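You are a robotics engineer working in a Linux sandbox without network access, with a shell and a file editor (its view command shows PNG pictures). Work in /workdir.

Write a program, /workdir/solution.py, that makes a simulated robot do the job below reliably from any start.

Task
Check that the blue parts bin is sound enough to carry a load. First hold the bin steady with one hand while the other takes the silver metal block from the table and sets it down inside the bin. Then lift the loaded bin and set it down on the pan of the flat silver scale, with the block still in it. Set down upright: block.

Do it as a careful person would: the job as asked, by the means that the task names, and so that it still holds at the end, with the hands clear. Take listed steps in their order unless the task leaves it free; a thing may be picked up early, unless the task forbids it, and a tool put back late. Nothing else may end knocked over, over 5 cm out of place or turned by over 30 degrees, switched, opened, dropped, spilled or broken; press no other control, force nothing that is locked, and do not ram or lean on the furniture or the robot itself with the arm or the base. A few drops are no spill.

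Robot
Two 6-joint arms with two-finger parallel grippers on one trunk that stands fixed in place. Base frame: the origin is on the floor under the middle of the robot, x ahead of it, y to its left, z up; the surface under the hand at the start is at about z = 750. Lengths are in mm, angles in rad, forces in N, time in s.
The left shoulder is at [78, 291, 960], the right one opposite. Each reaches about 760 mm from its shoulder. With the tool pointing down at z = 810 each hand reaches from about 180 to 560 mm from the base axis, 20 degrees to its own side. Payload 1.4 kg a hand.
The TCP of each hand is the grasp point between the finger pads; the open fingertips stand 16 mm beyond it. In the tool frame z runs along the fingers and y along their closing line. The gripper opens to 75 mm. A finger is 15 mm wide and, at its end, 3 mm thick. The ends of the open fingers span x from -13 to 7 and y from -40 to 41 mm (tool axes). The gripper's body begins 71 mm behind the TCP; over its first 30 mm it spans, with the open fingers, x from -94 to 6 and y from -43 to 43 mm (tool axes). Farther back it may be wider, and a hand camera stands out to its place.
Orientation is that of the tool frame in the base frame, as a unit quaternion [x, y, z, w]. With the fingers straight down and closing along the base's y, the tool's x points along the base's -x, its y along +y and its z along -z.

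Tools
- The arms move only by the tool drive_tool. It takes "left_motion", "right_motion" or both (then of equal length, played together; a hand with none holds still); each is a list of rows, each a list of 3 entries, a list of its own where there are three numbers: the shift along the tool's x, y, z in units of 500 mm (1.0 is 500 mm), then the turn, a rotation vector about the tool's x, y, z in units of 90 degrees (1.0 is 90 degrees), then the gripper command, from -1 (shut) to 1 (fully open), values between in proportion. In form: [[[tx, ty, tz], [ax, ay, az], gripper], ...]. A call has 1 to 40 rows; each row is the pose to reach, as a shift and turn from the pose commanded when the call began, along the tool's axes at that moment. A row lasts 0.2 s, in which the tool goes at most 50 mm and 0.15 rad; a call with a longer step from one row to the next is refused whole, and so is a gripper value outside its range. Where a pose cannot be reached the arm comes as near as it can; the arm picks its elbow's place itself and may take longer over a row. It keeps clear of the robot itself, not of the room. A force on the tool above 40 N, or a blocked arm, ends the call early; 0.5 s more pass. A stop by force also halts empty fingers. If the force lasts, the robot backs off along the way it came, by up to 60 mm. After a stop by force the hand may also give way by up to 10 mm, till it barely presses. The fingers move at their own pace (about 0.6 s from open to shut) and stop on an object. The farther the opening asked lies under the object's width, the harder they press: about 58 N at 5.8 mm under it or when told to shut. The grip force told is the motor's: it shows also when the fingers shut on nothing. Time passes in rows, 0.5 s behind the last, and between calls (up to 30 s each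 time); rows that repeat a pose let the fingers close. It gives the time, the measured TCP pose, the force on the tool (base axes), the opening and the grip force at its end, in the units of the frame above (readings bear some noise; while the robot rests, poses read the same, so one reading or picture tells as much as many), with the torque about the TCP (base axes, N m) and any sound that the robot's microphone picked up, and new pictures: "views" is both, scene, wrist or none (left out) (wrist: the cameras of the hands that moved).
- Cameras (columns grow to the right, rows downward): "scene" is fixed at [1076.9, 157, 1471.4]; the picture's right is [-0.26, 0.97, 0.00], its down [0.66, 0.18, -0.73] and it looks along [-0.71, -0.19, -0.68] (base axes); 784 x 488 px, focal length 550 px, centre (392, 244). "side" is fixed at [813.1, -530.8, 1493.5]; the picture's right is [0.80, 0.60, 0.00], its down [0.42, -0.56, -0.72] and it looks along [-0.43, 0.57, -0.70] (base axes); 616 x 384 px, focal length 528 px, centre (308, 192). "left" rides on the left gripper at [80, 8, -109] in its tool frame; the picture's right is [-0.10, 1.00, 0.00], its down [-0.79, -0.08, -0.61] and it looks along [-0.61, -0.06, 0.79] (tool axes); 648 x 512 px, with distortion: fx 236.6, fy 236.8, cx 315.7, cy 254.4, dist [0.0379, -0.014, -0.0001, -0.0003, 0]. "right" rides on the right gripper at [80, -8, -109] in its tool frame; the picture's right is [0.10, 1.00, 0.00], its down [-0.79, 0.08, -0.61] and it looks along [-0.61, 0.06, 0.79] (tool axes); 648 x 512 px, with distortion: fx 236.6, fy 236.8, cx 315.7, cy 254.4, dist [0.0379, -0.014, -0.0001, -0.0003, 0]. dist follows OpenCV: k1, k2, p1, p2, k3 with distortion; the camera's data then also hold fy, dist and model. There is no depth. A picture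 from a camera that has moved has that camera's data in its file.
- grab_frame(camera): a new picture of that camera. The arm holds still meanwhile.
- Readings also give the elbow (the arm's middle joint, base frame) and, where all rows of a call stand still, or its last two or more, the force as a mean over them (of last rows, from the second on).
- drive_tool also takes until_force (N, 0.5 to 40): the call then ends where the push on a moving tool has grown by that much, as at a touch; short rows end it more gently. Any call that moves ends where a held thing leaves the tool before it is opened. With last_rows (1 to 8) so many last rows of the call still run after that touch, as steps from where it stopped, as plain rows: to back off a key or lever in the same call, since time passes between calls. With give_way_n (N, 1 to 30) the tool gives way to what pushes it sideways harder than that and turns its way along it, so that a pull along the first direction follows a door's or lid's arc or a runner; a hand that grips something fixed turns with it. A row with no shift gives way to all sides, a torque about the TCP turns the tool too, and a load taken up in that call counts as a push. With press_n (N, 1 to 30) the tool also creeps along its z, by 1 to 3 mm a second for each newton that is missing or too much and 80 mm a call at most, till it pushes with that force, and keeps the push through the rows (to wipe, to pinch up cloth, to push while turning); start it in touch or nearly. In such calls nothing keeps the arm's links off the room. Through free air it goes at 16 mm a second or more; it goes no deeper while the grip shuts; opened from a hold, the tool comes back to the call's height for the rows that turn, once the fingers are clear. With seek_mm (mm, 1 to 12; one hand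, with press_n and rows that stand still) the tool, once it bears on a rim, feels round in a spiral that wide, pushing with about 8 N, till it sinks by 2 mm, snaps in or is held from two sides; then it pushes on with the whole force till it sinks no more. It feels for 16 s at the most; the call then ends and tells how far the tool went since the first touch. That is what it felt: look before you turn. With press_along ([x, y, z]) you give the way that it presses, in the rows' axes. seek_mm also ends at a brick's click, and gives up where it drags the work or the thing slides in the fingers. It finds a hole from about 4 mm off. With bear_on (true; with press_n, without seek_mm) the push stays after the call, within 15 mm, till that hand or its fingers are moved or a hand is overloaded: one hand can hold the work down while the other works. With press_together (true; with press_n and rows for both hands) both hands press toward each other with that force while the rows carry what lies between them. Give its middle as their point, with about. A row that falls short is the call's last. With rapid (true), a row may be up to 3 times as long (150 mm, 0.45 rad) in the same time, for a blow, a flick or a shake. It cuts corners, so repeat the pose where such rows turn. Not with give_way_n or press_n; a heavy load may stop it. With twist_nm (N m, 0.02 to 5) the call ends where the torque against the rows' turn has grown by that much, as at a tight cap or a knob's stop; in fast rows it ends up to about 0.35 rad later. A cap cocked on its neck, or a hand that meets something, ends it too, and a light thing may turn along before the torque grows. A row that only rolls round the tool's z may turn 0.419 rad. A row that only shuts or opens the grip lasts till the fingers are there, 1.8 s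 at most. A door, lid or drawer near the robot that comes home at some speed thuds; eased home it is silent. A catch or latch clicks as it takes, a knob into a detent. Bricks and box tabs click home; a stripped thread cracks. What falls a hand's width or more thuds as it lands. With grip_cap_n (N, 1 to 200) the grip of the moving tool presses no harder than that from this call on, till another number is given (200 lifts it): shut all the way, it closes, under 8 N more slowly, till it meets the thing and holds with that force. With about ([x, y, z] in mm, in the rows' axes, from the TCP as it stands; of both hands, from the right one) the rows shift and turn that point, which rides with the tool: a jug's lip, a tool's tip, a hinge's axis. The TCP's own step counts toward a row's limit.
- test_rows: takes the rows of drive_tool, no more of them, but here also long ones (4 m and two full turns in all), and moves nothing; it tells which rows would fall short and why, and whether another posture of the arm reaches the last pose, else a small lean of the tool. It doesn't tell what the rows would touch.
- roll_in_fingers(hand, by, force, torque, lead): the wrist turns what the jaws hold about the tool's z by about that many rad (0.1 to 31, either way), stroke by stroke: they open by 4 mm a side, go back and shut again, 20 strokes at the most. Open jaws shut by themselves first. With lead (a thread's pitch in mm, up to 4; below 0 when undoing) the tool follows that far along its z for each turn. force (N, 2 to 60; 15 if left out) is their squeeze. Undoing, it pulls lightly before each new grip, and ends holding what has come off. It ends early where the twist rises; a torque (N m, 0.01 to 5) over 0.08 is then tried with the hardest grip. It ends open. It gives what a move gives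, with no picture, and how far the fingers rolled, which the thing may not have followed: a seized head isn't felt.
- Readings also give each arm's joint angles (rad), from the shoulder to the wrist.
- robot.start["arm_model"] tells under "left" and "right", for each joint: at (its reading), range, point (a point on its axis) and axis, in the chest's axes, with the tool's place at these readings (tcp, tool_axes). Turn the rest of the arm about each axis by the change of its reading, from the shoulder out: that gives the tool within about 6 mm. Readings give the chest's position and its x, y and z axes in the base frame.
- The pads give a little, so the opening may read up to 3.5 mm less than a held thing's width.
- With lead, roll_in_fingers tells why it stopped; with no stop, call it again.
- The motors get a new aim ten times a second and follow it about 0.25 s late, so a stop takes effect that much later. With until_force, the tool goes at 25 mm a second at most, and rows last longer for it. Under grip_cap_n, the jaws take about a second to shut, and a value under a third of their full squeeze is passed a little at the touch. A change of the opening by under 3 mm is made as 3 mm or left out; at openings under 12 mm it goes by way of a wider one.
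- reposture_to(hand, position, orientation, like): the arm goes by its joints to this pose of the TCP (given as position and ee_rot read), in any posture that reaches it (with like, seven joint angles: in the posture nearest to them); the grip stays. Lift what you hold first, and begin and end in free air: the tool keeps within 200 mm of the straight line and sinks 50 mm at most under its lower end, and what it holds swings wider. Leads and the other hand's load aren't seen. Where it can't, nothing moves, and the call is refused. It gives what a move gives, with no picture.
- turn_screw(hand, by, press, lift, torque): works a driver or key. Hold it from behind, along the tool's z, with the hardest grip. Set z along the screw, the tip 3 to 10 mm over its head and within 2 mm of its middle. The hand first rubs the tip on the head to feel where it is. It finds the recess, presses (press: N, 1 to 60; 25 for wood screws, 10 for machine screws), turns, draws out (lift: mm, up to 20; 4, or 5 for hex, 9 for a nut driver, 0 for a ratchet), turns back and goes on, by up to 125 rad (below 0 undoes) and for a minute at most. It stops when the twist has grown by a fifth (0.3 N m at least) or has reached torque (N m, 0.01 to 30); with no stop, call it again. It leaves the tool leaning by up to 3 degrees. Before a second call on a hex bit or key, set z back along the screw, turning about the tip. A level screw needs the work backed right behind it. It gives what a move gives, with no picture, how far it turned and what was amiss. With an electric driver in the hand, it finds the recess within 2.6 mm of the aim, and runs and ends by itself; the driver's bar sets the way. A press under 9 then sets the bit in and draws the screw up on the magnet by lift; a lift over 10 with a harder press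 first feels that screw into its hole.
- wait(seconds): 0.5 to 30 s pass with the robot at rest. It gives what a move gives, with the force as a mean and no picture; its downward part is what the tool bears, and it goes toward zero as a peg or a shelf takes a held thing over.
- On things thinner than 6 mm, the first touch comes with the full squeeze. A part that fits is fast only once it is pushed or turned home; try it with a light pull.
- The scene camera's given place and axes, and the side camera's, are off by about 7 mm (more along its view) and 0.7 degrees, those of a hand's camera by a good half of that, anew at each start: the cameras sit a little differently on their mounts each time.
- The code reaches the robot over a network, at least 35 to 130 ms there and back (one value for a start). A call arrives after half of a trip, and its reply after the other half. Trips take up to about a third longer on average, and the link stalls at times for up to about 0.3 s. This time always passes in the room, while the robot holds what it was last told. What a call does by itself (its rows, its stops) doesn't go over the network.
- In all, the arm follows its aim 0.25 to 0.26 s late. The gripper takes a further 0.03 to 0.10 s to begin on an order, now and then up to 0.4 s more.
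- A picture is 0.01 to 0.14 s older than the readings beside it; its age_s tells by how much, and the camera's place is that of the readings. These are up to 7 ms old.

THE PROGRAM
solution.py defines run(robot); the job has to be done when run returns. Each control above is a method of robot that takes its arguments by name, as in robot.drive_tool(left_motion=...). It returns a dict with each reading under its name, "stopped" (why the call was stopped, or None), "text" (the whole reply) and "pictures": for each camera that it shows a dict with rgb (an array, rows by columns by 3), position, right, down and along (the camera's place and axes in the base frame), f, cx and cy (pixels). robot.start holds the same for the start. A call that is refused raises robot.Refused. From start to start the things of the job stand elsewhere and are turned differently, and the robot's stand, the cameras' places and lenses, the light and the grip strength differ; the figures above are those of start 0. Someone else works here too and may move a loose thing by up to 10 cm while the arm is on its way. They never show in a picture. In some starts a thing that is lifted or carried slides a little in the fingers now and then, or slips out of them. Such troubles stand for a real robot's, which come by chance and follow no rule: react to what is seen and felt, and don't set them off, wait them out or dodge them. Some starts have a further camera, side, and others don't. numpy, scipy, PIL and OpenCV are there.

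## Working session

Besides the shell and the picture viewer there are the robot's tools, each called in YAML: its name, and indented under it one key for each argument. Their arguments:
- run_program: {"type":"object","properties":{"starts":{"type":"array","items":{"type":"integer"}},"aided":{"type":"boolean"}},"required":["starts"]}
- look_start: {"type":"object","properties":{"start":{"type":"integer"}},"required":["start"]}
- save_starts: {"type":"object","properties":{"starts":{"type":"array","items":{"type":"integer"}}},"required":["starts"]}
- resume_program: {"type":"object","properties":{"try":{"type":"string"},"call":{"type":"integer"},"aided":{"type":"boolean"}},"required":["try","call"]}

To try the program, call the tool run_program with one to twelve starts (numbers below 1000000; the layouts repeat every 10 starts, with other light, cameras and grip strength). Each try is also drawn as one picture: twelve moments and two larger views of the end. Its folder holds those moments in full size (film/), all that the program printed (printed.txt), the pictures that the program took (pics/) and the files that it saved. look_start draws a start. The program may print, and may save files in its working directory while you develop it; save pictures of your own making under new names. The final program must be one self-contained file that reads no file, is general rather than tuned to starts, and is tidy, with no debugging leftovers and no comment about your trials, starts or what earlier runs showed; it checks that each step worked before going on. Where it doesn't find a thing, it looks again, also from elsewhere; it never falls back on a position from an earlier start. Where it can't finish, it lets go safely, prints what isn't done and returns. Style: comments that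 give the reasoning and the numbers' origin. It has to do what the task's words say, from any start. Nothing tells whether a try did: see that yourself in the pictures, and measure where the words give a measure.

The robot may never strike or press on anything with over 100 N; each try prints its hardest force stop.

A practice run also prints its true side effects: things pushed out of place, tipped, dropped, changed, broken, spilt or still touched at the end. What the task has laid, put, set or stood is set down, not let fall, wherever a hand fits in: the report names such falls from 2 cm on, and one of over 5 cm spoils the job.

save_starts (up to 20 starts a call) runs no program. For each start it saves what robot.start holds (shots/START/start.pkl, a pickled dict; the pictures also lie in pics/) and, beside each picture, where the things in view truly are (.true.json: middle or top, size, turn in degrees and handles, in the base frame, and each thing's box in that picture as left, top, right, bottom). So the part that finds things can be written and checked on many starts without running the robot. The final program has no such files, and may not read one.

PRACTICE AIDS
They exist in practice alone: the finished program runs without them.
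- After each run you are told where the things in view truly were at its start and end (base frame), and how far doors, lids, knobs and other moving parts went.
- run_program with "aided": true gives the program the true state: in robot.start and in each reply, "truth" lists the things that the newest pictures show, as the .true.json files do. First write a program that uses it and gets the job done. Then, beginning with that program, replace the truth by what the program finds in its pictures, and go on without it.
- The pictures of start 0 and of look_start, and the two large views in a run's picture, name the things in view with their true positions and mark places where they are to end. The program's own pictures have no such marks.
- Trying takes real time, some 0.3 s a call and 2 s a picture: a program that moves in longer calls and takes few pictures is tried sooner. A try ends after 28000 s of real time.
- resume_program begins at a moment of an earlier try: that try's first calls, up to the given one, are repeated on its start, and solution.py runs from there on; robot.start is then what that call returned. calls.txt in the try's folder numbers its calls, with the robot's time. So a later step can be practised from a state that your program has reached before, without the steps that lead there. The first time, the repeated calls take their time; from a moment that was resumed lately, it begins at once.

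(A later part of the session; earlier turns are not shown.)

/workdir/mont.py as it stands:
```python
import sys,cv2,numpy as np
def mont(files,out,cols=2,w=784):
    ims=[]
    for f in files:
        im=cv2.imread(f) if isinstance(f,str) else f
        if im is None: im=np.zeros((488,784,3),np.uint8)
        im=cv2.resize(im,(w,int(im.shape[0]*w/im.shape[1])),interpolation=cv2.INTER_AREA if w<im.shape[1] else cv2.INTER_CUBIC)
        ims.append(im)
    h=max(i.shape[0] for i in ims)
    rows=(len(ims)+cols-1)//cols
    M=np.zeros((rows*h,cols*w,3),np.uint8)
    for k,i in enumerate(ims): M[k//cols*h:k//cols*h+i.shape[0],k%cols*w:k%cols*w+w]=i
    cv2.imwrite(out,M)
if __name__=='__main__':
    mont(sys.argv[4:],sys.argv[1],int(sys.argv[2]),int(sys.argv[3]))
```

```bash
cd /workdir && cat src/d_vision.py
```

```text
# ---------------------------------------------------------------- seeing

def sample(image, pixels):
    """Bilinear values of a one-channel image at an array of (column, row)."""
    return map_coordinates(image, [pixels[..., 1], pixels[..., 0]], order=1, mode="nearest")


def corrected(pose, error, pivot):
    """The pose after a small correction: a shift, and a turn about pivot (six numbers)."""
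    axes = turn(error[3:])
    return pivot + axes @ (pose[0] - pivot) + error[:3], axes @ pose[1]


def spread(shift, angle):
    return np.r_[[shift] * 3, [angle] * 3]


class View:
    """A picture, the camera that took it, and how far that camera is off its given pose."""

    def __init__(self, camera, picture, error, leeway, pivot=None, cast=0.0):
        self.camera = camera
        self.given = np.array(picture["position"]), np.array([picture[k] for k in ("right", "down", "along")]).T
        self.error, self.expected, self.leeway = np.array(error), np.array(error), leeway
        self.pivot = self.given[0] if pivot is None else pivot
        self.focal = np.array([picture["f"], picture.get("fy", picture["f"])])
        self.centre = np.array([picture["cx"], picture["cy"]])
        self.distortion = np.array(picture.get("dist", np.zeros(5)), float)
        gains = np.float32(np.array([1 - cast, 1, 1 + cast]) / (1 - abs(cast)))  # none under 1: glare stays white
        rgb = cv2.GaussianBlur(np.minimum(np.asarray(picture["rgb"], np.float32) * gains, 255), (0, 0), 0.8)
        self.size = np.array(rgb.shape[1::-1])
        self.light = np.log(rgb.mean(2) + 15)
        # One number parts the three materials in light and in shade: the wooden table
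        # is at 0.12 to 0.3, bare metal near 0 and the bin at -0.3 to -0.6.
        self.warmth = (rgb[..., 0] - rgb[..., 2]) / (rgb[..., 0] + rgb[..., 2] + 20)
        self.blue = np.clip((-self.warmth - 0.12) / 0.2, 0, 1)
        # The same against the light of the neighbourhood: here a blurred edge stays in its place.
        self.chill = (rgb[..., 2] - rgb[..., 0]) / cv2.GaussianBlur(rgb[..., 0] + rgb[..., 2] + 20, (0, 0), 5)
        self.open = np.ones(self.light.shape, bool)  # where nothing known stands in the way
        # Light and exposure differ from view to view, so metal is told from the table as this one sees it.
        x, y = combinations(np.arange(250, 700, 10), np.arange(-400, 200, 10))
        pixels = self.project(np.c_[x, y, np.full(len(x), TABLE_Z)])
        table = pixels[self.look_up(self.warmth, pixels) > 0.04]
        wood_warmth = np.median(np.r_[self.look_up(self.warmth, table), 0.1])
        wood_light = np.median(np.r_[self.look_up(self.light, table), 4.0])
        self.grey = np.clip(2.5 - 3.3 * self.warmth / wood_warmth, 0, 1) * np.clip((self.warmth + 0.24) / 0.08, 0, 1)
        # A metal top mirrors the ceiling: it has at least 0.6 of the table's light, dark plastic under 0.5.
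        self.metal = self.grey * np.clip((self.light - wood_light + 0.7) / 0.2, 0, 1)
        self.wood = self.warmth > 0.7 * wood_warmth
        self.other = np.maximum(1 - self.grey, rgb[..., 0] > 248)  # over-exposed, wood is as white as metal

    @property
    def pose(self):
        return corrected(self.given, self.error, self.pivot)

    def project(self, points, pose=None):
        q = to_local(pose or self.pose, points)
        flat = q[..., :2] / np.maximum(q[..., 2:], 1e-3)  # what is behind lands far outside
        r2 = np.minimum(flat[..., :1] ** 2 + flat[..., 1:] ** 2, 3.5)  # the picture's corners are at 3.1
        return flat * (1 + r2 * (self.distortion[0] + r2 * self.distortion[1])) * self.focal + self.centre

    def rays(self, pixels):
        """Unit vectors along the lines of sight of these pixels."""
        flat = cv2.undistortPoints(((pixels - self.centre) / self.focal).reshape(-1, 1, 2), np.eye(3), self.distortion)
        rays = np.c_[flat[:, 0], np.ones(len(flat))] @ self.pose[1].T
        return rays / np.linalg.norm(rays, axis=1, keepdims=True)

    def mask(self, test):
        """Where a test of the lines of sight holds, tried at every fourth pixel."""
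        pixels = np.stack(np.meshgrid(*[np.arange(1.5, n, 4) for n in self.size]), axis=-1)
        return cv2.resize(test(self.rays(pixels)).reshape(pixels.shape[:2]).astype(np.uint8), tuple(self.size)) > 0

    def covered(self, centres, radii):
        """Where the picture has these balls."""
        centres = centres - self.pose[0]
        tangent2 = (centres**2).sum(1) - radii**2
        centres, tangents = centres[tangent2 > 0], np.sqrt(tangent2[tangent2 > 0])
        return self.mask(lambda rays: (rays @ centres.T > tangents).any(1))

    def hide(self, centres, radii):
        self.open = self.open & ~self.covered(centres, radii)

    def expect_block(self, place):
        """Around this place dark grey counts as metal too: the block may mirror a hand that is about to take it."""
        self.metal = np.where(self.covered(place[None], np.linalg.norm(BLOCK) + np.array([15])), self.grey, self.metal)

    def behind(self, bin_pose, z):
        """A copy that also leaves out where the bin, if given, hides things at height z."""
        view, eye = copy(self), self.pose[0]
        if bin_pose is not None:
            hidden = self.mask(lambda rays: bin_hits(bin_pose, eye, rays) * -rays[:, 2] < eye[2] - z)
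            surely_bin = (self.blue > 0.5).astype(np.uint8)  # the camera's error must not hide anything else
            if to_local(bin_pose, eye)[1] < -BIN_TOP[1]:     # but the white label would pass for metal
                corners = np.clip(self.project(to_world(bin_pose, BIN_LABEL)), -1e4, 1e4)
                cv2.fillConvexPoly(surely_bin, corners.astype(np.int32), 1)
            view.open = self.open & (cv2.dilate(hidden * surely_bin, np.ones((5, 5), np.uint8)) == 0)
        return view

    def magnification(self, point):
        return self.focal[0] / np.linalg.norm(point - self.pose[0])

    def doubt(self, point):
        """By how many mm the camera may misplace this point."""
        return np.hypot(self.leeway[0], self.leeway[3] * np.linalg.norm(point - self.pose[0]))

    def align(self, seen, pose):
        """Correct the camera so that what it has seen at one pose is at the other."""
        place, axes = compose(compose(pose, inverse(seen)), self.pose)
        axes = axes @ self.given[1].T
        self.error = np.r_[place - self.pivot - axes @ (self.given[0] - self.pivot), turn_vector(axes)]

    def look_up(self, image, pixels):
        """Nearest values of an image; zero outside the picture and behind the robot."""
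        column, row = (np.clip(pixels[..., k] + 1.5, 0, self.size[k] + 1).astype(int) for k in (0, 1))
        return np.pad(image * self.open, 1)[row, column]

    def shows(self, pixels):
        return self.look_up(self.open, pixels)

    def grain(self, shape, blur):
        """Per pixel, a complex number whose angle is twice that of the edge there; its size is 1 at a clear edge."""
        total, energy = 0, 0
        for image in [self.blue] if shape is BIN_SHAPE else [self.light, 3 * self.chill]:
            image = cv2.GaussianBlur(image, (0, 0), blur)
            slope = (cv2.Sobel(image, -1, 1, 0) + 1j * cv2.Sobel(image, -1, 0, 1)) * blur / 8
            total, energy = total - slope**2, energy + np.abs(slope) ** 2
        return total / (energy + 0.04**2)


CROSS = np.array([(0, 0), (1, 0), (-1, 0), (0, 1), (0, -1)])
BIN_CORE = np.c_[40 * CROSS, np.full(len(CROSS), 30)]


class Shape:
    """Points along a thing's edges, each with the edge's direction and the normals of the two faces there."""

    def __init__(self, edges, step, half=None, foot=0.0):
        """half gives the half sizes of a flat metal top and its height; foot is the height of the table."""
        rows = []
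        for start, end, *normals in edges:
            way = np.subtract(end, start)
            length = np.linalg.norm(way)
            count = max(round(length / step), 1)
            rows += [(start + way * (k + 0.5) / count, way / length, *normals) for k in range(count)]
        self.points, self.directions, *self.normals = np.array(rows, float).transpose(1, 0, 2)
        self.weights, self.core = np.ones(len(rows)), BIN_CORE
        if half is not None:
            self.core = np.c_[0.7 * half[:2].min() * CROSS, np.full(len(CROSS), half[2])]
            # Upright metal faces mirror the table and fade into it; a top mirrors the ceiling.
            self.weights += 2 * (self.points[:, 2] > half[2] - 1e-3)
            signs = np.array([(x, y) for x in (-1, 0, 1) for y in (-1, 0, 1) if x or y])
            self.top = np.c_[0.65 * signs * half[:2], np.full(8, half[2])]
            self.around = np.c_[signs * (half[:2] + 25), np.full(8, foot)]


def box_edges(corner):
    """The twelve edges of a box; corner gives the corner that belongs to three signs."""
    edges = []
    for axis, first, second in itertools.product(range(3), (-1, 1), (-1, 1)):
        along, a, b = np.roll(np.eye(3), -axis, axis=0)
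        a, b = first * a, second * b
        edges.append((corner(a + b - along), corner(a + b + along), a, b))
    return edges


def bin_point(x, y, z, inset=0.0):
    """The point of the bin's outside at height z; x and y run from -1 to 1."""
    half = BIN_FOOT + (BIN_TOP - BIN_FOOT) * z / BIN_HEIGHT
    return np.array([x * (half[0] - inset), y * half[1], z])


def bin_model():
    """The bin's edges, and its walls as quadrilaterals."""
    top, low = BIN_HEIGHT, BIN_FRONT_HEIGHT
    edges = [edge for edge in box_edges(lambda s: bin_point(s[0], s[1], top * (s[2] > 0)))
             if not (edge[2][1] < 0 and edge[3][2] > 0)]  # no rim over the front
    edges.append((bin_point(-1, -1, low, BIN_POST), bin_point(1, -1, low, BIN_POST), (0, -1, 0), UP))
    walls = [[bin_point(x, y, 0) for x, y in ((-1, -1), (1, -1), (1, 1), (-1, 1))]]
    for y, high in ((-1, low), (1, top)):
        walls.append([bin_point(x, y, z) for x, z in ((-1, 0), (1, 0), (1, high), (-1, high))])
    for x in (-1, 1):
        post = [bin_point(x, -1, z, inset) for z, inset in ((low, BIN_POST), (top, BIN_POST), (top, 0), (low, 0))]
        walls += [post, [bin_point(x, y, z) for y, z in ((-1, 0), (1, 0), (1, top), (-1, top))]]
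        edges.append((post[0], post[1], (0, -1, 0), UP))
    shape = Shape(edges, 12)
    # In a search the white label on the front would pass for the table under its foot.
    shape.weights[(shape.points[:, 1] < 1 - BIN_FOOT[1]) & (shape.points[:, 2] < 1)] = 0
    return shape, np.array(walls)


def scale_model():
    """The straight parts of the edge of the scale's plate."""
    edges = []
    for normal, along in ((np.roll([s, 0], k), np.roll([0, 1], k)) for s in (-1, 1) for k in (0, 1)):
        start, end = (np.r_[normal * SCALE + s * along * (SCALE - SCALE_CORNER), SCALE_HEIGHT] for s in (-1, 1))
        edges.append((start, end, UP, UP))
    return Shape(edges, 12, np.r_[SCALE, SCALE_HEIGHT])


def block_model(half):
    return Shape(box_edges(lambda signs: signs * half), 7, half, -half[2])


BIN_SHAPE, BIN_WALLS = bin_model()
SCALE_SHAPE = scale_model()
BLOCK_SHAPE, LYING_SHAPE = block_model(BLOCK), block_model(BLOCK[[0, 2, 1]])


def bin_hits(bin_pose, eye, rays):
    """For each ray from eye, after how many of its lengths it meets the bin (inf if it does not)."""
    eye, rays = to_local(bin_pose, eye), rays @ bin_pose[1]
    corners = BIN_WALLS - eye
    normals = np.cross(corners[:, 1] - corners[:, 0], corners[:, 2] - corners[:, 1])
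    sides = np.einsum("wck,nk->nwc", np.cross(corners, np.roll(corners, -1, axis=1)), rays)
    depth = (normals * corners[:, 0]).sum(1) / (rays @ normals.T + 1e-9)
    inside = (sides > 0).all(2) | (sides < 0).all(2)
    return np.where(inside & (depth > 0), depth, np.inf).min(1)


def colour_scores(view, shape, places, axes):
    """For arrays of poses, how surely the thing's top is metal and the table around it is not."""
    top, around = (view.project(places[:, None] + points @ axes.transpose(0, 2, 1))
                   for points in (shape.top, shape.around))
    metal, other = (view.look_up(image, pixels).sum(1) / np.maximum(view.shows(pixels).sum(1), 3)
                    for image, pixels in ((view.metal, top), (view.other, around)))
    return np.clip(2.5 * metal - 1.25, 0, 1) * np.clip(4 * other - 0.6, 0, 1)


def edge_scores(view, shape, places, axes, blur):
    """For arrays of poses, how much of the thing's visible edges the picture shows (1 at best)."""
    grain, scores = view.grain(shape, blur), [np.zeros(0)]
    for first in range(0, len(places), 1000):  # in batches, to bound the memory
        place, back = places[first:first + 1000, None], axes[first:first + 1000].transpose(0, 2, 1)
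        points = place + shape.points @ back
        eye = ((view.pose[0] - place) @ back.transpose(0, 2, 1))[:, 0]
        a, b = (eye @ normals.T > (shape.points * normals).sum(1) for normals in shape.normals)
        pixels = view.project(points)
        way = (view.project(points + shape.directions @ back) - pixels).view(complex)[..., 0] + 1e-9
        # Within the bin all is blue, so only its outline counts.
        length = np.minimum(np.abs(way), 5) * shape.weights * (a ^ b if shape is BIN_SHAPE else a | b)
        match = (view.look_up(grain, pixels) * way.conj() / way).real
        # A hidden edge is neither for nor against a pose; it counts half as a missing one.
        scores.append((match * length).sum(1) / ((1 + view.shows(pixels)) / 2 * length + 1e-6).sum(1))
    return np.concatenate(scores)


def find_edges(view, shape, pose, reach):
    """Look across the thing's visible edges, up to reach pixels each way, for the edge in the picture.

    Gives the points looked from (thing's frame), the direction across, the pixel found and its weight.
    """
    eye, points = view.pose[0], to_world(pose, shape.points)
    if shape is BIN_SHAPE:
        # On the outline, a ray passing 2 mm aside meets the bin on one side only.
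        aside = np.cross(points - eye, shape.directions @ pose[1].T)
        aside *= 2 / np.linalg.norm(aside, axis=1, keepdims=True)
        a, b = (np.isfinite(bin_hits(pose, eye, points + s * aside - eye)) for s in (1, -1))
        used, sign = a ^ b, np.where(a, 1, -1)
    else:
        sight = to_local(pose, eye) - shape.points
        used, sign = np.any([(sight * normals).sum(1) > 0 for normals in shape.normals], axis=0), 1
    pixels = view.project(points)
    way = view.project(points + shape.directions @ pose[1].T) - pixels
    across = (sign * np.array([-way[:, 1], way[:, 0]]) / (np.linalg.norm(way, axis=1) + 1e-9)).T
    used &= view.shows(pixels - 3 * across) & view.shows(pixels + 3 * across)
    pixels, across = pixels[used], across[used]

    offsets = np.arange(-reach - 1.0, reach + 1.1, 0.5)
    line = pixels[:, None] + offsets[:, None] * across[:, None]
    profiles = sample(view.light, line), sample(view.chill, line)
    light, chill = (profile[:, 4:] - profile[:, :-4] for profile in profiles)
    strength = np.hypot(light, 3 * chill)
    if shape is BIN_SHAPE:  # a step towards blue; seen at a slant, a wall mirrors the table and looks grey
        before, after = (sample(view.warmth, line[:, 2:-2] + s * across[:, None]) for s in (-3, 3))
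        strength = 3 * np.maximum(chill, 0) * ((before > -0.2) & (after < 0.03) & (before - after > 0.1))
    strength *= view.shows(line[:, 2:-2])
    peaks = np.pad((strength[:, 1:-1] >= strength[:, :-2]) & (strength[:, 1:-1] > strength[:, 2:]), ((0, 0), (1, 1)))
    clear = peaks * strength**2 / (strength**2 + 0.1**2)
    best = (clear * np.exp(-(offsets[2:-2] / reach) ** 2)).argmax(1)
    rows = np.arange(len(best))
    return shape.points[used], across, line[rows, best + 2], clear[rows, best]


def fit(things, views, reaches=(10, 7, 5, 3, 2, 2)):
    """Move things and cameras, each within its leeway, till the edges lie on those in the pictures.

    things are (shape, pose, leeway). Gives their poses and the share of each one's edges
    found in each view; the views keep their new errors. Edges are sought within reaches (mm).
    """
    prior = np.array([np.zeros(6)] * len(things) + [view.expected for view in views])
    leeway = np.array([thing[2] for thing in things] + [view.leeway for view in views])
    state = np.array([np.zeros(6)] * len(things) + [view.error for view in views])
    shares = np.zeros((len(things), len(views)))
    for span in reaches:
        normal, gradient = np.eye(state.size), ((prior - state) / leeway).ravel()
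        for (t, (shape, start, _)), (v, view) in itertools.product(enumerate(things), enumerate(views, len(things))):
            reach = round(np.clip(span * view.magnification(start[0]), 3, 30))
            local, across, found, weight = find_edges(view, shape, corrected(start, state[t], start[0]), reach)

            def misses(change):
                points = to_world(corrected(start, state[t] + change[:6], start[0]), local)
                camera = corrected(view.given, state[v] + change[6:], view.pivot)
                return ((found - view.project(points, camera)) * across).sum(1)

            miss = misses(np.zeros(12))
            slopes = np.array([(miss - misses(change)) * 100 for change in np.diag(np.r_[leeway[t], leeway[v]]) / 100])
            shares[t, v - len(things)] = (weight * (np.abs(miss) < 1.6)).sum() / (len(miss) + 5)
            # Far misses are mostly other edges. The errors of neighbouring points go together,
            # so each counts as good to 2 pixels only.
            weight = weight / (1 + (2 * miss / reach) ** 2) ** 2 / 2**2
            index = np.r_[6 * t:6 * t + 6, 6 * v:6 * v + 6]
            normal[np.ix_(index, index)] += slopes * weight @ slopes.T
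            gradient[index] += slopes * weight @ miss
        state += np.linalg.solve(normal, gradient).reshape(-1, 6) * leeway
        for view, error in zip(views, state[len(things):]):
            view.error = error.copy()
    return [corrected(pose, error, pose[0]) for (_, pose, _), error in zip(things, state)], shares


def search(shape, views, base, reach, step, turns, allowed=None):
    """Try the thing at shifts of up to reach and at turns about the vertical, from the pose base.

    Finds the pose that the views together like best, and gives for each view the
    score and the pose of its own best match within its camera's leeway of that.
    """
    offsets = step * np.arange(-(reach // step), reach // step + 1.0)
    dx, dy, index = combinations(offsets, offsets, np.arange(len(turns)))
    places, axes = base[0] + np.c_[dx, dy, 0 * dx], (yawed(turns) @ base[1])[index]
    spots = places[::len(turns)]
    free = allowed(spots) if allowed else True
    expected = np.linalg.norm(spots - base[0], axis=1) < 35
    size, total, volumes = (len(offsets), len(offsets), len(turns)), 0, []
    for view in views:
        # First the cheap test: however it is turned, the thing's core has its colour.
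        # Near where it is expected, the core may as well be hidden.
        pixels = view.project(spots[:, None] + shape.core)
        core = view.look_up(view.blue if shape is BIN_SHAPE else view.metal, pixels).sum(1)
        likely = core >= 0.5 * ~expected + 0.55 * view.shows(pixels).sum(1)
        tried = np.flatnonzero(np.repeat(free & likely, len(turns)))
        colours = np.ones(len(tried)) if shape is BIN_SHAPE else colour_scores(view, shape, places[tried], axes[tried])
        alive, volume = tried[colours > 0], np.zeros(len(places))
        blur = np.clip(0.5 * step * view.magnification(base[0]), 1.3, 6)  # half a step of the search
        volume[alive] = colours[colours > 0] * edge_scores(view, shape, places[alive], axes[alive], blur)
        cells = round(1.5 * view.doubt(base[0]) / step)
        volumes.append((volume.reshape(size), cells))
        # Any picture has chance matches of about 0.25; only what is beyond that adds up.
        excess, width = np.maximum(volume - 0.25, 0).reshape(size), 2 * cells + 1
        nearby = maximum_filter(excess, (width, width, 3), mode=("nearest", "nearest", "wrap"))
        total = total + nearby + excess / width**2
    (x, y, k), matches = np.unravel_index(total.argmax(), size), []
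    for volume, cells in volumes:
        near = [np.clip(np.arange(i - cells, i + cells + 1), 0, len(offsets) - 1) for i in (x, y)]
        xs, ys, ks = combinations(*near, [k - 1, k, k + 1])
        scores = volume[xs, ys, ks % len(turns)]  # after all its turns a shape looks as it did at first
        own = scores.argmax()
        angle = turns[0] + ks[own] * (turns[1] - turns[0])
        matches.append((scores[own], (base[0] + [offsets[xs[own]], offsets[ys[own]], 0], yawed(angle) @ base[1])))
    return matches


Sighting = namedtuple("Sighting", "score pose views")
NOTHING = Sighting(0.0, None, [])
SEEN = 0.42  # true matches score 0.45 to 0.9, chance ones up to 0.4
FAINT = 0.3  # but metal against the grey floor has next to no outline, and a tipped camera misses more of it
QUARTER_TURNS, END_OVER_END = yawed(np.arange(4) * np.pi / 2), turn([np.pi, 0, 0])
LEVEL = np.array([20, 20, 0.01, 1e-4, 1e-4, 0.2])  # leeway of a thing that rests on something level
KNOWN = spread(0.01, 1e-4)                         # and of one that is taken as known


def best_of(sightings):
    return max(sightings, key=lambda sighting: sighting.score)


def search_camera(shape, view, pose):
    """Try many errors of a camera, ever closer round the best; gives that score and where the thing then seems to be.

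    A hand's camera may be tipped by several degrees, which no level pose of a large thing close by makes up for.
    """
    draws, best = np.random.default_rng(0).standard_normal((800, 6)), np.zeros(6)
    for width, blur in ((1.3, 6), (0.5, 3.5), (0.2, 2)):
        errors = best + width * view.leeway * draws
        axes = turn(errors[:, 3:])
        places, axes = view.pivot + axes @ (pose[0] - view.pivot) + errors[:, :3], axes @ pose[1]
        scores = edge_scores(view, shape, places, axes, blur) - 0.006 * ((errors / view.leeway) ** 2).sum(1)
        best = errors[scores.argmax()]
    return scores.max(), corrected(pose, best, view.pivot)


def locate(shape, views, base, reach, step, turns, allowed=None, expected=False):
    """Search for a thing, then fit it and the cameras that see it. The score adds up over these views.

    If the thing is expected at base, a hand's faint match right there is worth a closer try.
    """
    matches = search(shape, views, base, reach, step, np.asarray(turns) * DEG, allowed)
    faint = [expected and view.camera in OTHER and FAINT < score <= SEEN and gap(own, base)[0] < 35
             for view, (score, own) in zip(views, matches)]
    trust = [score**3 / view.doubt(base[0]) * (score > SEEN or retry)
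             for view, (score, _), retry in zip(views, matches, faint)]
    if not max(trust):
        return NOTHING
    pose, scores = matches[np.argmax(trust)][1], {}
    for view, (score, own), retry in zip(views, matches, faint):
        if retry or shape is BIN_SHAPE and view.camera in OTHER:
            score, own = search_camera(shape, view, own if retry else pose)
        if score > SEEN:
            view = copy(view)
            view.align(own, pose)
            scores[view] = score
    (pose,), (shares,) = fit([(shape, pose, LEVEL)], list(scores))
    # A hand is mostly 2 to 6 degrees off its reading: a match that needs far more is false, as is one lost in the fit.
    seen = [view for view, share in zip(scores, shares) if share > 0.25 and np.linalg.norm(view.error[3:]) < 9 * DEG]
    return Sighting(0.25 + sum(scores[view] - 0.25 for view in seen), pose, seen) if seen else NOTHING


def display_first(views, scale):
    """The scale's outline is the same both ways round; the end with display and button has far more edges."""
    x, y = combinations(np.arange(-40.0, 66.0, 4.0), np.arange(-98.0, -73.0, 4.0))
    strip, votes = np.c_[x, y, np.full(len(x), SCALE_HEIGHT)], 0.0
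    for view in views:
        busy = np.abs(view.grain(SCALE_SHAPE, 1.0))
        for way in (1, -1):
            pixels = view.project(to_world(scale, strip * [way, way, 1]))
            votes += way * (view.look_up(busy, pixels) - 0.12 * view.shows(pixels)).sum()
    return scale if votes > 0 else (scale[0], scale[1] @ yawed(np.pi))


def scale_uncovered(view, scale, bin_pose):
    """The share of the scale's plate in place of which the view shows wood."""
    x, y = combinations(*(np.linspace(-half, half, 12) for half in SCALE - 12))
    plate, eye = to_world(scale, np.c_[x, y, np.full(len(x), SCALE_HEIGHT)]), view.pose[0]
    in_sight = np.isinf(bin_hits(bin_pose, eye, plate - eye))  # the bin's label has the colour of wood
    return (view.look_up(view.wood, view.project(plate)) * in_sight).mean()


def same_way(found, before):
    """Of the eight frames that fit the found block, the one that goes best with its pose before."""
    top = before[1][:, 2]
    if abs(top @ found[1][:, 2]) < 0.5:  # the upper end of a toppled block points the way it went
        top = np.sign(top[2]) * (found[0] - before[0]) * [1, 1, 0] + UP
    axes = found[1] if top @ found[1][:, 2] > 0 else found[1] @ END_OVER_END
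    return found[0], max(axes @ QUARTER_TURNS, key=lambda axes: np.trace(axes.T @ before[1]))


def long_faces(block):
    """The poses of the block's four long faces: origin in the face's middle, y its outward normal."""
    return [(block[0] + BLOCK[1] * axes[:, 1], axes) for axes in block[1] @ QUARTER_TURNS]


def read_face(view, face):
    """How much of the variation on a long face a label explains: above zero towards +z, below towards -z.

    The label is a lighter or darker patch with a dark line of text. None where the face is not well seen.
    """
    sight = to_local(face, view.pose[0])
    squareness = sight[1] / np.linalg.norm(sight)
    detail = squareness * view.magnification(face[0])  # pixels per mm
    x, z = combinations(np.arange(-14.0, 15.0), np.arange(-21.0, 22.0))
    pixels = view.project(to_world(face, np.c_[x, 0 * x, z]))
    if squareness < 0.35 or detail < 0.2 or view.shows(pixels).mean() < 0.95:
        return None
    light, plain = sample(view.light, pixels), [np.ones(len(x)), x, z, z**2]

    def regress(columns):
        weights = np.linalg.lstsq(np.transpose(columns), light, rcond=None)[0]
        return weights, np.mean((light - weights @ columns) ** 2)

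    def patch(half, middle):  # as blurred as in the picture
        return np.prod([1 + np.tanh((h - np.abs(q)) * detail) for h, q in zip(half, (x, z - middle))], axis=0) / 4

    variation, scores = regress(plain)[1], [0.0]
    for end, off in itertools.product((1, -1), (-3, -1.5, 0, 1.5, 3)):  # the pose may be off by some mm
        weights, rest = regress(plain + [patch(half, end * LABEL_RISE + off) for half in (LABEL, LABEL_TEXT)])
        if weights[-1] < 0:
            scores.append(end * (variation - rest) / (variation + 0.015**2))  # 0.015: the pictures' grain
    return max(scores, key=abs)


def follow(shape, views, guesses, leeway):
    """Fit a thing that may be off the ground from each guess, the likeliest first; scores the share of edges found."""
    best = NOTHING
    for guess in guesses:
        copies = [copy(view) for view in views]
        (pose,), shares = fit([(shape, guess, leeway)], copies, (24, 18, 13, 10, 7, 5, 3, 2))
        score = np.sort(shares[0])[-2:].mean()  # one view of several may have it hidden
        if score > best.score + 0.04:
            best = Sighting(score, pose, copies)
    return best


def shows_table(views, points):
    """For an array of points at the table's height, whether one of the views has wood there."""
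    return np.any([view.look_up(view.other * (view.warmth > -0.02) * (view.warmth < 0.4), view.project(points)) > 0.6
                   for view in views], axis=0)
```

```bash
cd /workdir && cat rp.py rp2.py devwrap.py v/resume5048.py v/ed.py; ls runs/051*; tail -80 runs/051*/log.txt
```

```text
# offline replay helpers
import time,sys,pickle,glob,os
SRC=os.environ.get('SRC','src')
exec(''.join(open(f'/workdir/{SRC}/{n}.py').read() for n in('a_head','b_arm_model','c_plan','d_vision','e_motion','f_job')))
from mont import mont
np.set_printoptions(precision=1,suppress=True,linewidth=200)
class FakeRobot:
    def __init__(s,rec):
        s.pics={c:{**p,'rgb':cv2.imdecode(p['rgb'],1)} for c,p in rec['pics'].items()}
        s.start={**rec['reply'],'pictures':s.pics}
    def grab_frame(s,camera): raise KeyError(camera)
def load(d):
    R=pickle.load(open(d+'/rec.pkl','rb'))
    for i,r in enumerate(R):
        if r['pics'] is None: r['pics']=R[i-1]['pics']
    return R
def job_of(rec):
    j=Job(FakeRobot(rec))
    for n,p in rec['pre'].items(): setattr(j,n,p)
    for c,(e,l) in rec['mounts'].items():
        if c in j.cameras.mounts: j.cameras.mounts[c].error=e; j.cameras.mounts[c].leeway=l
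    for h,g in rec['grips'].items(): j.arms[h].grip=g
    j.holder=rec['holder'] and j.arms[rec['holder']]
    return j
def view(j,c):
    v=j.cameras.view(c); v.rgb=j.link.pictures[c]['rgb']; return v
def draw(v,things,zoom=1,crop=None,shade=True):
    im=np.ascontiguousarray(v.rgb[...,::-1]).copy()
    if shade: im[~v.open]=im[~v.open]*[1,.6,1]
    im=cv2.resize(im,None,fx=zoom,fy=zoom,interpolation=cv2.INTER_CUBIC)
    for shape,pose in things:
        l,a,f,w=find_edges(v,shape,pose,3)
        for q,ww in zip(v.project(to_world(pose,l)),w):
            cv2.circle(im,tuple(np.round((q+.5)*zoom-.5).astype(int).tolist()),1,(0,255,0) if ww>.5 else (0,0,255),-1)
    if crop is not None:
        c=np.clip(v.project(crop[0]),crop[1],v.size-crop[1]); a=((c-crop[1])*zoom).astype(int); n=int(2*crop[1]*zoom)
        im=im[a[1]:a[1]+n,a[0]:a[0]+n]
    return im
def tc(rec,name):
    t=rec['truth'][{'bin':'blue parts bin','block':'short test block','scale':'parts scale pan'}[name]]
    return np.array(t.get('centre',t.get('top')),float)
def P(p,mid=0): return 'None' if p is None else f"({' '.join('%d'%round(v) for v in to_world(p,mid*UP))} y{np.degrees(yaw_of(p)):.0f} t{np.degrees(lean_of(p)):.0f})"
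def grid(ims,cols,out):
    h=max(i.shape[0] for i in ims); w=max(i.shape[1] for i in ims)
    rows=-(-len(ims)//cols); G=np.zeros((rows*h,cols*w,3),np.uint8)
    for k,i in enumerate(ims): G[k//cols*h:k//cols*h+i.shape[0],k%cols*w:k%cols*w+i.shape[1]]=i
    cv2.imwrite(out,G)
# replay from a try's own pictures
from rp import *
import rp,json,os
_R=load('/workdir/runs/021_start50')[0]
def _cam(p): return np.array(p['position']),np.array([p[k] for k in('right','down','along')]).T
MOUNT={h:compose(inverse((np.array(_R['reply'][h+'_position']),Rotation.from_quat(_R['reply'][h+'_ee_rot']).as_matrix())),_cam(_R['pics'][h])) for h in OTHER}
def groups(d):
    F=sorted((int(os.path.basename(f).split('_')[0]),f) for f in glob.glob(f'{d}/pics/*.json')); G=[]; last=-9
    for n,f in F:
        c=f.split('_')[-1][:-5]
        if n>last+1 or c in G[-1][1]: G.append((n,{}))
        G[-1][1][c]=f; last=n
    return G
def job_at(g,opening={},casts=None):
    pics={c:{**json.load(open(f)),'rgb':cv2.imread(f[:-4]+'png')[...,::-1]} for c,f in g.items()}; reply={}
    for h in OTHER:
        t=compose(_cam(pics[h]),inverse(MOUNT[h])) if h in pics else PARK[h]
        reply|={h+'_position':t[0],h+'_ee_rot':Rotation.from_matrix(t[1]).as_quat(),h+'_opening':opening.get(h,75)}
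    keep=getattr(Cameras,'colour_cast',None)
    if keep and casts is not None: Cameras.colour_cast=lambda self,c: casts.get(c,0.0)
    j=Job(SimpleNamespace(start={**reply,'pictures':pics}))
    if keep: Cameras.colour_cast=keep
    j.there=[j.arms[h] for h in OTHER if h in pics]; return j


# ---- development only
import traceback, pickle
np.set_printoptions(precision=1,suppress=True,linewidth=200)
_TXT=[]; _T={}; _J=[None]; _REC=[]; _TR=[]; _AIM={}
def _log(s): _TXT.append(s)
def _tp(name):
    t=_T.get({'bin':'blue parts bin','block':'short test block','scale':'parts scale pan'}[name])
    if not t: return ''
    return f"[{' '.join('%d'%v for v in t.get('centre',t.get('top')))} y{t['yaw']:.0f} t{t.get('tilt',0):.0f}]"
def _p(P,mid=0): return 'None' if P is None else f"({' '.join('%d'%round(v) for v in to_world(P,mid*UP))} y{np.degrees(yaw_of(P)):.0f} t{np.degrees(lean_of(P)):.0f})"
class _Robot:
    def __init__(s,r):
        if 'noside' in FAULT: r.start['pictures'].pop('side',None)
        s.r=r; s.start=r.start; s.Refused=r.Refused; s.n=0; s.note(r.start)
    def note(s,r):
        for t in r.get('truth',[]): _T[t['name']]=t
        return r
    def drive_tool(s,**k):
        s.n+=1; r=s.note(s.r.drive_tool(**k))
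        h='left' if 'left_motion' in k else 'right'; _TR.append((s.n,h,len(k[h+'_motion']),{q:v for q,v in r.items() if q.startswith(h) or q=='time_s'},_J[0].arms[h].error))
        if 'press_n' in k: _log('  PRESS '+r['text'].replace('\n',' | ')[:1400])
        if r['stopped']: _log('  STOP '+str(r['stopped']))
        if 'out of reach' in r['text']: _log('  SHORT '+str([l for l in r['text'].split('\n') if 'out of reach' in l])[:300])
        snd=[l for l in r['text'].split('\n') if 'sound' in l or 'heard' in l or 'thud' in l]
        if snd: _log('  SND '+str(snd))
        return r
    def reposture_to(s,**k):
        h=k['hand']
        try: r=s.note(s.r.reposture_to(**k))
        except s.Refused as e: s.n+=1; _log('  REFUSED '+str(e)); raise
        s.n+=1; _AIM[s.n]=np.array(k['position']),Rotation.from_quat(k['orientation']).as_matrix()
        _TR.append((s.n,h,0,{q:v for q,v in r.items() if q.startswith(h) or q=='time_s'},_J[0].arms[h].error))
        if r['stopped']: _log('  STOP(rep) '+str(r['stopped']))
        snd=[l for l in r['text'].split('\n') if 'sound' in l or 'heard' in l or 'thud' in l]
        if snd: _log('  SND '+str(snd))
        return r
    def grab_frame(s,**k): s.n+=1; return s.note(s.r.grab_frame(**k))
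def _wrap(name,fmt):
    f=getattr(Job,name)
    def g(self,*a,**k):
        if name.startswith(('see_','watch_')) and _SAVE:
            pre={n:getattr(self,n) for n in('bin','block','scale')}; mounts={c:(m.error,m.leeway) for c,m in self.cameras.mounts.items()}; grips={h:x.grip for h,x in self.arms.items()}
        r=f(self,*a,**k)
        if name.startswith(('see_','watch_')) and _SAVE:
            pics={c:{**p,'rgb':cv2.imencode('.png',p['rgb'])[1]} for c,p in self.link.pictures.items()}
            _REC.append(dict(name=name,n=self.link.robot.n,pre=pre,mounts=mounts,grips=grips,holder=self.holder and self.holder.hand,args=[[x.hand for x in v] if isinstance(v,list) else getattr(v,'hand',v) for v in a],kw=k,reply={q:v for q,v in self.link.reply.items() if q not in('pictures','truth','text','arm_model')},pics=None if _REC and _REC[-1]['n']==self.link.robot.n else pics,truth=dict(_T)))
        _log(f"{self.link.robot.n} {self.link.reply['time_s']:.0f}s {name} "+fmt(self,r,*a)); return r
    setattr(Job,name,g)
_SAVE=True
_s=lambda n,mid:(lambda j,r,*a:f"{r.score:.2f} {_p(r.pose,mid)} {_tp(n)} "+' '.join(v.camera[:2]+(str(np.r_[v.error[:3],np.degrees(v.error[3:])].round().astype(int).tolist()).replace(' ','') if v.camera in OTHER else '') for v in r.views))
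_wrap('see_bin',_s('bin',62.5)); _wrap('see_footing',_s('bin',62.5)); _wrap('see_block',_s('block',0)); _wrap('see_same_block',_s('block',0)); _wrap('make_out_block',_s('block',0)); _wrap('see_scale',lambda j,r,*a:f"{r.score:.2f} {_p(r.pose and compose(r.pose,(PAN,np.eye(3))))} {_tp('scale')} "+' '.join(v.camera[:2] for v in r.views))
_wrap('watch_bin',lambda j,r:f"{_F[0]:.2f} {_p(j.bin,62.5)} {_tp('bin')} blk {_tp('block')}")
_wrap('watch_block',lambda j,r,a:f"{_F[0]:.2f} {_p(a.held_pose)} {_tp('block')} grip {a.grip[0]} {np.degrees(np.arccos(-a.grip[1][2,2])):.0f}")
_wrap('take',lambda j,r,a,n,g,*x:f"{n} {a.hand} open {a.opening} grip {a.grip[0]} {np.degrees(np.arccos(-a.grip[1][2,2])):.0f}")
_wrap('set_down',lambda j,r,a,p:f"{_p(p)} held {_p(a.held_pose)} F {j.link.reply[a.hand+'_contact_force']}")
_wrap('watch_rim',lambda j,r,a:f"{_F[0]:.2f} {_p(a.held_pose)} {_tp('block')}")
_wrap('find_top',lambda j,r,*a:f"known {j.top_known} {_p(j.block)} {_tp('block')}")
_wrap('look_at',lambda j,r,a,t,sd:f"{r} {a.hand} {t} {sd}")
_drive=Arm.drive
def _d(self,aim,*a,**k):
    _AIM[self.link.robot.n+1]=aim; return _drive(self,aim,*a,**k)
Arm.drive=_d
_init=Job.__init__
def _i(self,r): _J[0]=self; _init(self,r)
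Job.__init__=_i
_F=[0]; _follow=follow
def follow(*a):
    r=_follow(*a); _F[0]=r.score; return r
_print=print
def print(*a): _log('## '+' '.join(map(str,a))); _print(*a)
_RNG=np.random.default_rng(); _bring=Job.bring; _HIT=[0]
def _b(self,arm,pose,*a,**k):
    _bring(self,arm,pose,*a,**k)
    if _HIT[0]>=(2 if 'random' in FAULT else 1): return
    hit=('binlift' in FAULT and arm is self.holder) or ('binmid' in FAULT and arm is self.holder and self.share_over_scale(pose)>0.15) \
        or ('blockover' in FAULT and arm is not self.holder and self.inside_bin(pose[0])) or ('blockhigh' in FAULT and arm is not self.holder)
    if 'random' in FAULT and arm is not self.holder and not self.inside_bin(pose[0]) and arm.held_pose[0][2]>800 and arm.grip is not None:
        hit=_RNG.random()<(1 if not _HIT[0] else 0.25)
    if hit:
        _HIT[0]+=1; _log('FAULT'); self.link.drive(arm.hand,[[[0,0,0],[0,0,0],0.3]]*5); self.link.drive(arm.hand,[[[0,0,.0],[0,0,0],0.3]]*2)
        arm.aim=shifted(arm.read,70*UP) if False else arm.aim
        h=arm.held_pose; g=arm.grip; arm.grip=None; arm.asked_opening=48; arm.move(shifted(arm.pose,(70 if arm is self.holder else 0)*UP),CAREFUL); arm.set_opening(0); arm.grip=compose(inverse(h),arm.pose)
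        raise Trouble('it slipped (injected)')
Job.bring=_b
_wrap('wipe_block',lambda j,r,*a:f"{r} {_p(j.block)} {_tp('block')}")
_wrap('approach',lambda j,r,a,*x:f"{a.hand} {a.pose[0]} z {a.pose[1][:,2]*10} F {j.link.reply[a.hand+'_contact_force']}")
_wrap('make_room',lambda j,r:f"{_p(j.bin,62.5)} {_tp('bin')}")
_step=Job.step
def _st(self):
    try: return _step(self)
    except Trouble: raise
    except Exception: _log('BUG '+traceback.format_exc()); _print('BUG'); raise
Job.step=_st
_run=run
def run(robot):
    try: _run(_Robot(robot))
    except Exception: _log(traceback.format_exc()); _print(traceback.format_exc()[-600:])
    finally: open('log.txt','w').write('\n'.join(_TXT)+'\n'); pickle.dump(_REC,open('rec.pkl','wb')); pickle.dump((_TR,_AIM),open('trace.pkl','wb'))
FAULT=()
def _resumed(robot):
    robot.start['pictures']={c:robot.grab_frame(camera=c)['pictures'][c] for c in('scene','side','left','right')}
    job=Job(robot); a=job.arms['left']; a.asked_opening=0
    job.bin=job.cameras.adopt(job.see_bin(list(job.arms.values()))); job.holder=a; a.grip=compose(inverse(job.bin),a.pose)
    job.block=standing(335,-115,0.4,900); job.top_known=False; job.troubles=1
    print('finish',job.finish())
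_run=_resumed
def sub(f,old,new):
    p=f'/workdir/src/{f}.py'; s=open(p).read(); assert s.count(old)==1,(f,old[:60],s.count(old)); open(p,'w').write(s.replace(old,new))
def between_(f,a,b,new):
    p=f'/workdir/src/{f}.py'; s=open(p).read(); i=s.index(a); k=s.index(b,i); open(p,'w').write(s[:i]+new+s[k:])
calls.txt
film
film.png
log.txt
pics
printed.txt
rec.pkl
solution.py
trace.pkl
4 308s see_footing 1.22 (481 -39 812 y-157 t0) [475 -33 812 y-157 t0] sc si
4 308s see_scale 1.32 (719 100 768 y-135 t0) [713 107 768 y-135 t0] sc si
4 308s see_block 0.65 (361 -105 788 y26 t0) [379 -96 768 y-61 t90] ri[0,0,0,-3,-1,1]
6 320s look_at True right [ 360.6 -104.9  787.5] [ 0.4 -0.6  0.7]
9 323s make_out_block 1.06 (380 -96 768 y38 t90) [379 -96 768 y-61 t90] ri[4,-1,-2,-1,3,0] ri[-3,1,0,-1,0,1]
9 323s find_top known True (380 -96 768 y38 t90) [379 -96 768 y-61 t90]
12 323s wipe_block False (380 -96 768 y38 t90) [379 -96 768 y-61 t90]
16 327s see_same_block 0.45 (341 -89 768 y-74 t90) [379 -96 768 y-61 t90] sc
## Trouble: the block is not where it was.
22 332s see_bin 1.45 (481 -39 812 y-157 t0) [475 -33 812 y-157 t0] sc si ri[-1,1,-2,-1,-1,2]
22 332s see_footing 1.45 (481 -39 812 y-157 t0) [475 -33 812 y-157 t0] sc si ri[-1,1,-2,-1,-1,2]
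22 332s see_scale inf (719 100 768 y-135 t0) [713 107 768 y-135 t0] 
22 332s see_block 0.47 (343 -87 768 y118 t90) [379 -96 768 y-61 t90] sc
23 341s look_at True right [343.4 -87.  768. ] [0.3 0.7 0.7]
27 350s look_at True right [343.4 -87.  768. ] [-0.3 -0.7  0.7]
30 354s make_out_block 0.68 (376 -90 768 y-14 t90) [379 -96 768 y-61 t90] ri[-1,0,-4,-1,2,1]
30 354s find_top known True (376 -90 768 y-14 t90) [379 -96 768 y-61 t90]
33 354s wipe_block False (376 -90 768 y-14 t90) [379 -96 768 y-61 t90]
37 358s see_same_block 0.45 (344 -91 768 y-66 t90) [379 -96 768 y-61 t90] sc
## Trouble: the block is not where it was.
43 363s see_bin 1.46 (481 -39 812 y-157 t0) [475 -33 812 y-157 t0] sc si ri[-1,1,-3,-1,-1,2]
43 363s see_footing 1.46 (481 -39 812 y-157 t0) [475 -33 812 y-157 t0] sc si ri[-1,1,-3,-1,-1,2]
43 363s see_scale inf (719 100 768 y-135 t0) [713 107 768 y-135 t0] 
43 363s see_block 0.46 (344 -91 768 y-67 t90) [379 -96 768 y-61 t90] sc
44 372s look_at True right [344.1 -90.6 768. ] [0.3 0.7 0.7]
48 381s look_at True right [344.1 -90.6 768. ] [-0.3 -0.7  0.7]
51 384s make_out_block 0.68 (377 -90 768 y-9 t90) [379 -96 768 y-61 t90] ri[-1,1,-3,-1,2,1]
51 384s find_top known True (377 -90 768 y-9 t90) [379 -96 768 y-61 t90]
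54 384s wipe_block False (377 -90 768 y-9 t90) [379 -96 768 y-61 t90]
58 388s see_same_block 0.46 (347 -96 768 y113 t90) [379 -96 768 y-61 t90] sc
## Trouble: the block is not where it was.
64 393s see_bin 1.45 (481 -39 812 y-157 t0) [475 -33 812 y-157 t0] sc si ri[-1,1,-2,-1,0,2]
64 393s see_footing 1.45 (481 -39 812 y-157 t0) [475 -33 812 y-157 t0] sc si ri[-1,1,-2,-1,0,2]
64 393s see_scale inf (719 100 768 y-135 t0) [713 107 768 y-135 t0] 
64 393s see_block 0.50 (343 -87 768 y121 t90) [379 -96 768 y-61 t90] sc
65 402s look_at True right [343.2 -87.  768. ] [0.3 0.7 0.7]
69 412s look_at True right [343.2 -87.  768. ] [-0.3 -0.7  0.7]
72 415s make_out_block 0.66 (377 -91 768 y-1 t90) [379 -96 768 y-61 t90] ri[0,1,-3,-1,2,1]
72 415s find_top known True (377 -91 768 y-1 t90) [379 -96 768 y-61 t90]
75 415s wipe_block False (377 -91 768 y-1 t90) [379 -96 768 y-61 t90]
79 419s see_same_block 0.45 (342 -88 768 y-69 t90) [379 -96 768 y-61 t90] sc
## Trouble: the block is not where it was.
85 424s see_bin 1.46 (481 -39 812 y-157 t0) [475 -33 812 y-157 t0] sc si ri[-1,1,-2,-1,-1,2]
85 424s see_footing 1.46 (481 -39 812 y-157 t0) [475 -33 812 y-157 t0] sc si ri[-1,1,-2,-1,-1,2]
85 424s see_scale inf (719 100 768 y-135 t0) [713 107 768 y-135 t0] 
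85 424s see_block 0.46 (343 -87 768 y130 t90) [379 -96 768 y-61 t90] sc
86 433s look_at True right [343.4 -87.1 768. ] [0.3 0.7 0.7]
90 442s look_at True right [343.4 -87.1 768. ] [-0.3 -0.7  0.7]
93 446s make_out_block 0.66 (377 -91 768 y-3 t90) [379 -96 768 y-61 t90] ri[0,0,-3,-1,2,1]
93 446s find_top known True (377 -91 768 y-3 t90) [379 -96 768 y-61 t90]
96 446s wipe_block False (377 -91 768 y-3 t90) [379 -96 768 y-61 t90]
100 450s see_same_block 0.43 (346 -97 768 y113 t90) [379 -96 768 y-61 t90] sc
## Trouble: the block is not where it was.
106 455s see_bin 1.46 (481 -39 812 y-157 t0) [475 -33 812 y-157 t0] sc si ri[-1,1,-2,-1,-1,2]
106 455s see_footing 1.46 (481 -39 812 y-157 t0) [475 -33 812 y-157 t0] sc si ri[-1,1,-2,-1,-1,2]
106 455s see_scale inf (719 100 768 y-135 t0) [713 107 768 y-135 t0] 
106 455s see_block 0.47 (343 -87 768 y121 t90) [379 -96 768 y-61 t90] sc
107 463s look_at True right [343.3 -87.5 768. ] [0.3 0.7 0.7]
111 472s look_at True right [343.3 -87.5 768. ] [-0.3 -0.7  0.7]
114 476s make_out_block 0.63 (377 -89 768 y-20 t90) [379 -96 768 y-61 t90] ri[0,1,-3,-1,2,1]
114 476s find_top known True (377 -89 768 y-20 t90) [379 -96 768 y-61 t90]
117 476s wipe_block False (377 -89 768 y-20 t90) [379 -96 768 y-61 t90]
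121 480s see_same_block 0.44 (343 -87 768 y116 t90) [379 -96 768 y-61 t90] sc
## Trouble: the block is not where it was.
127 485s see_bin 1.46 (481 -39 812 y-157 t0) [475 -33 812 y-157 t0] sc si ri[-1,1,-3,-1,-1,2]
127 485s see_footing 1.46 (481 -39 812 y-157 t0) [475 -33 812 y-157 t0] sc si ri[-1,1,-3,-1,-1,2]
127 485s see_scale inf (719 100 768 y-135 t0) [713 107 768 y-135 t0] 
127 485s see_block 0.29 (572 -321 788 y143 t0) [379 -96 768 y-61 t90] ri[-1,1,-4,-1,0,2]
128 492s look_at True right [ 571.8 -321.2  787.5] [ 0.2 -0.7  0.7]
131 497s make_out_block 0.49 (559 -332 788 y142 t0) [379 -96 768 y-61 t90] ri[-2,-1,-5,-2,1,1] ri[5,13,-3,1,0,4]
132 504s look_at True right [343.3 -86.9 787.5] [0. 0. 1.]
135 504s see_block 0.72 (376 -88 768 y-44 t90) [379 -96 768 y-61 t90] ri[0,0,-4,0,1,1]
136 510s look_at True right [376.  -88.5 768. ] [-0.2 -0.7  0.7]
140 520s look_at True right [376.  -88.5 768. ] [0.2 0.7 0.7]
143 528s make_out_block 1.30 (377 -89 768 y-39 t90) [379 -96 768 y-61 t90] ri[1,0,-4,0,1,1] ri[-1,2,-6,-1,0,2]
143 528s find_top known True (377 -89 768 y-39 t90) [379 -96 768 y-61 t90]
146 528s wipe_block False (377 -89 768 y-39 t90) [379 -96 768 y-61 t90]
150 532s see_same_block 0.44 (344 -87 768 y119 t90) [379 -96 768 y-61 t90] sc
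## Trouble: the block is not where it was.
## finish False
```

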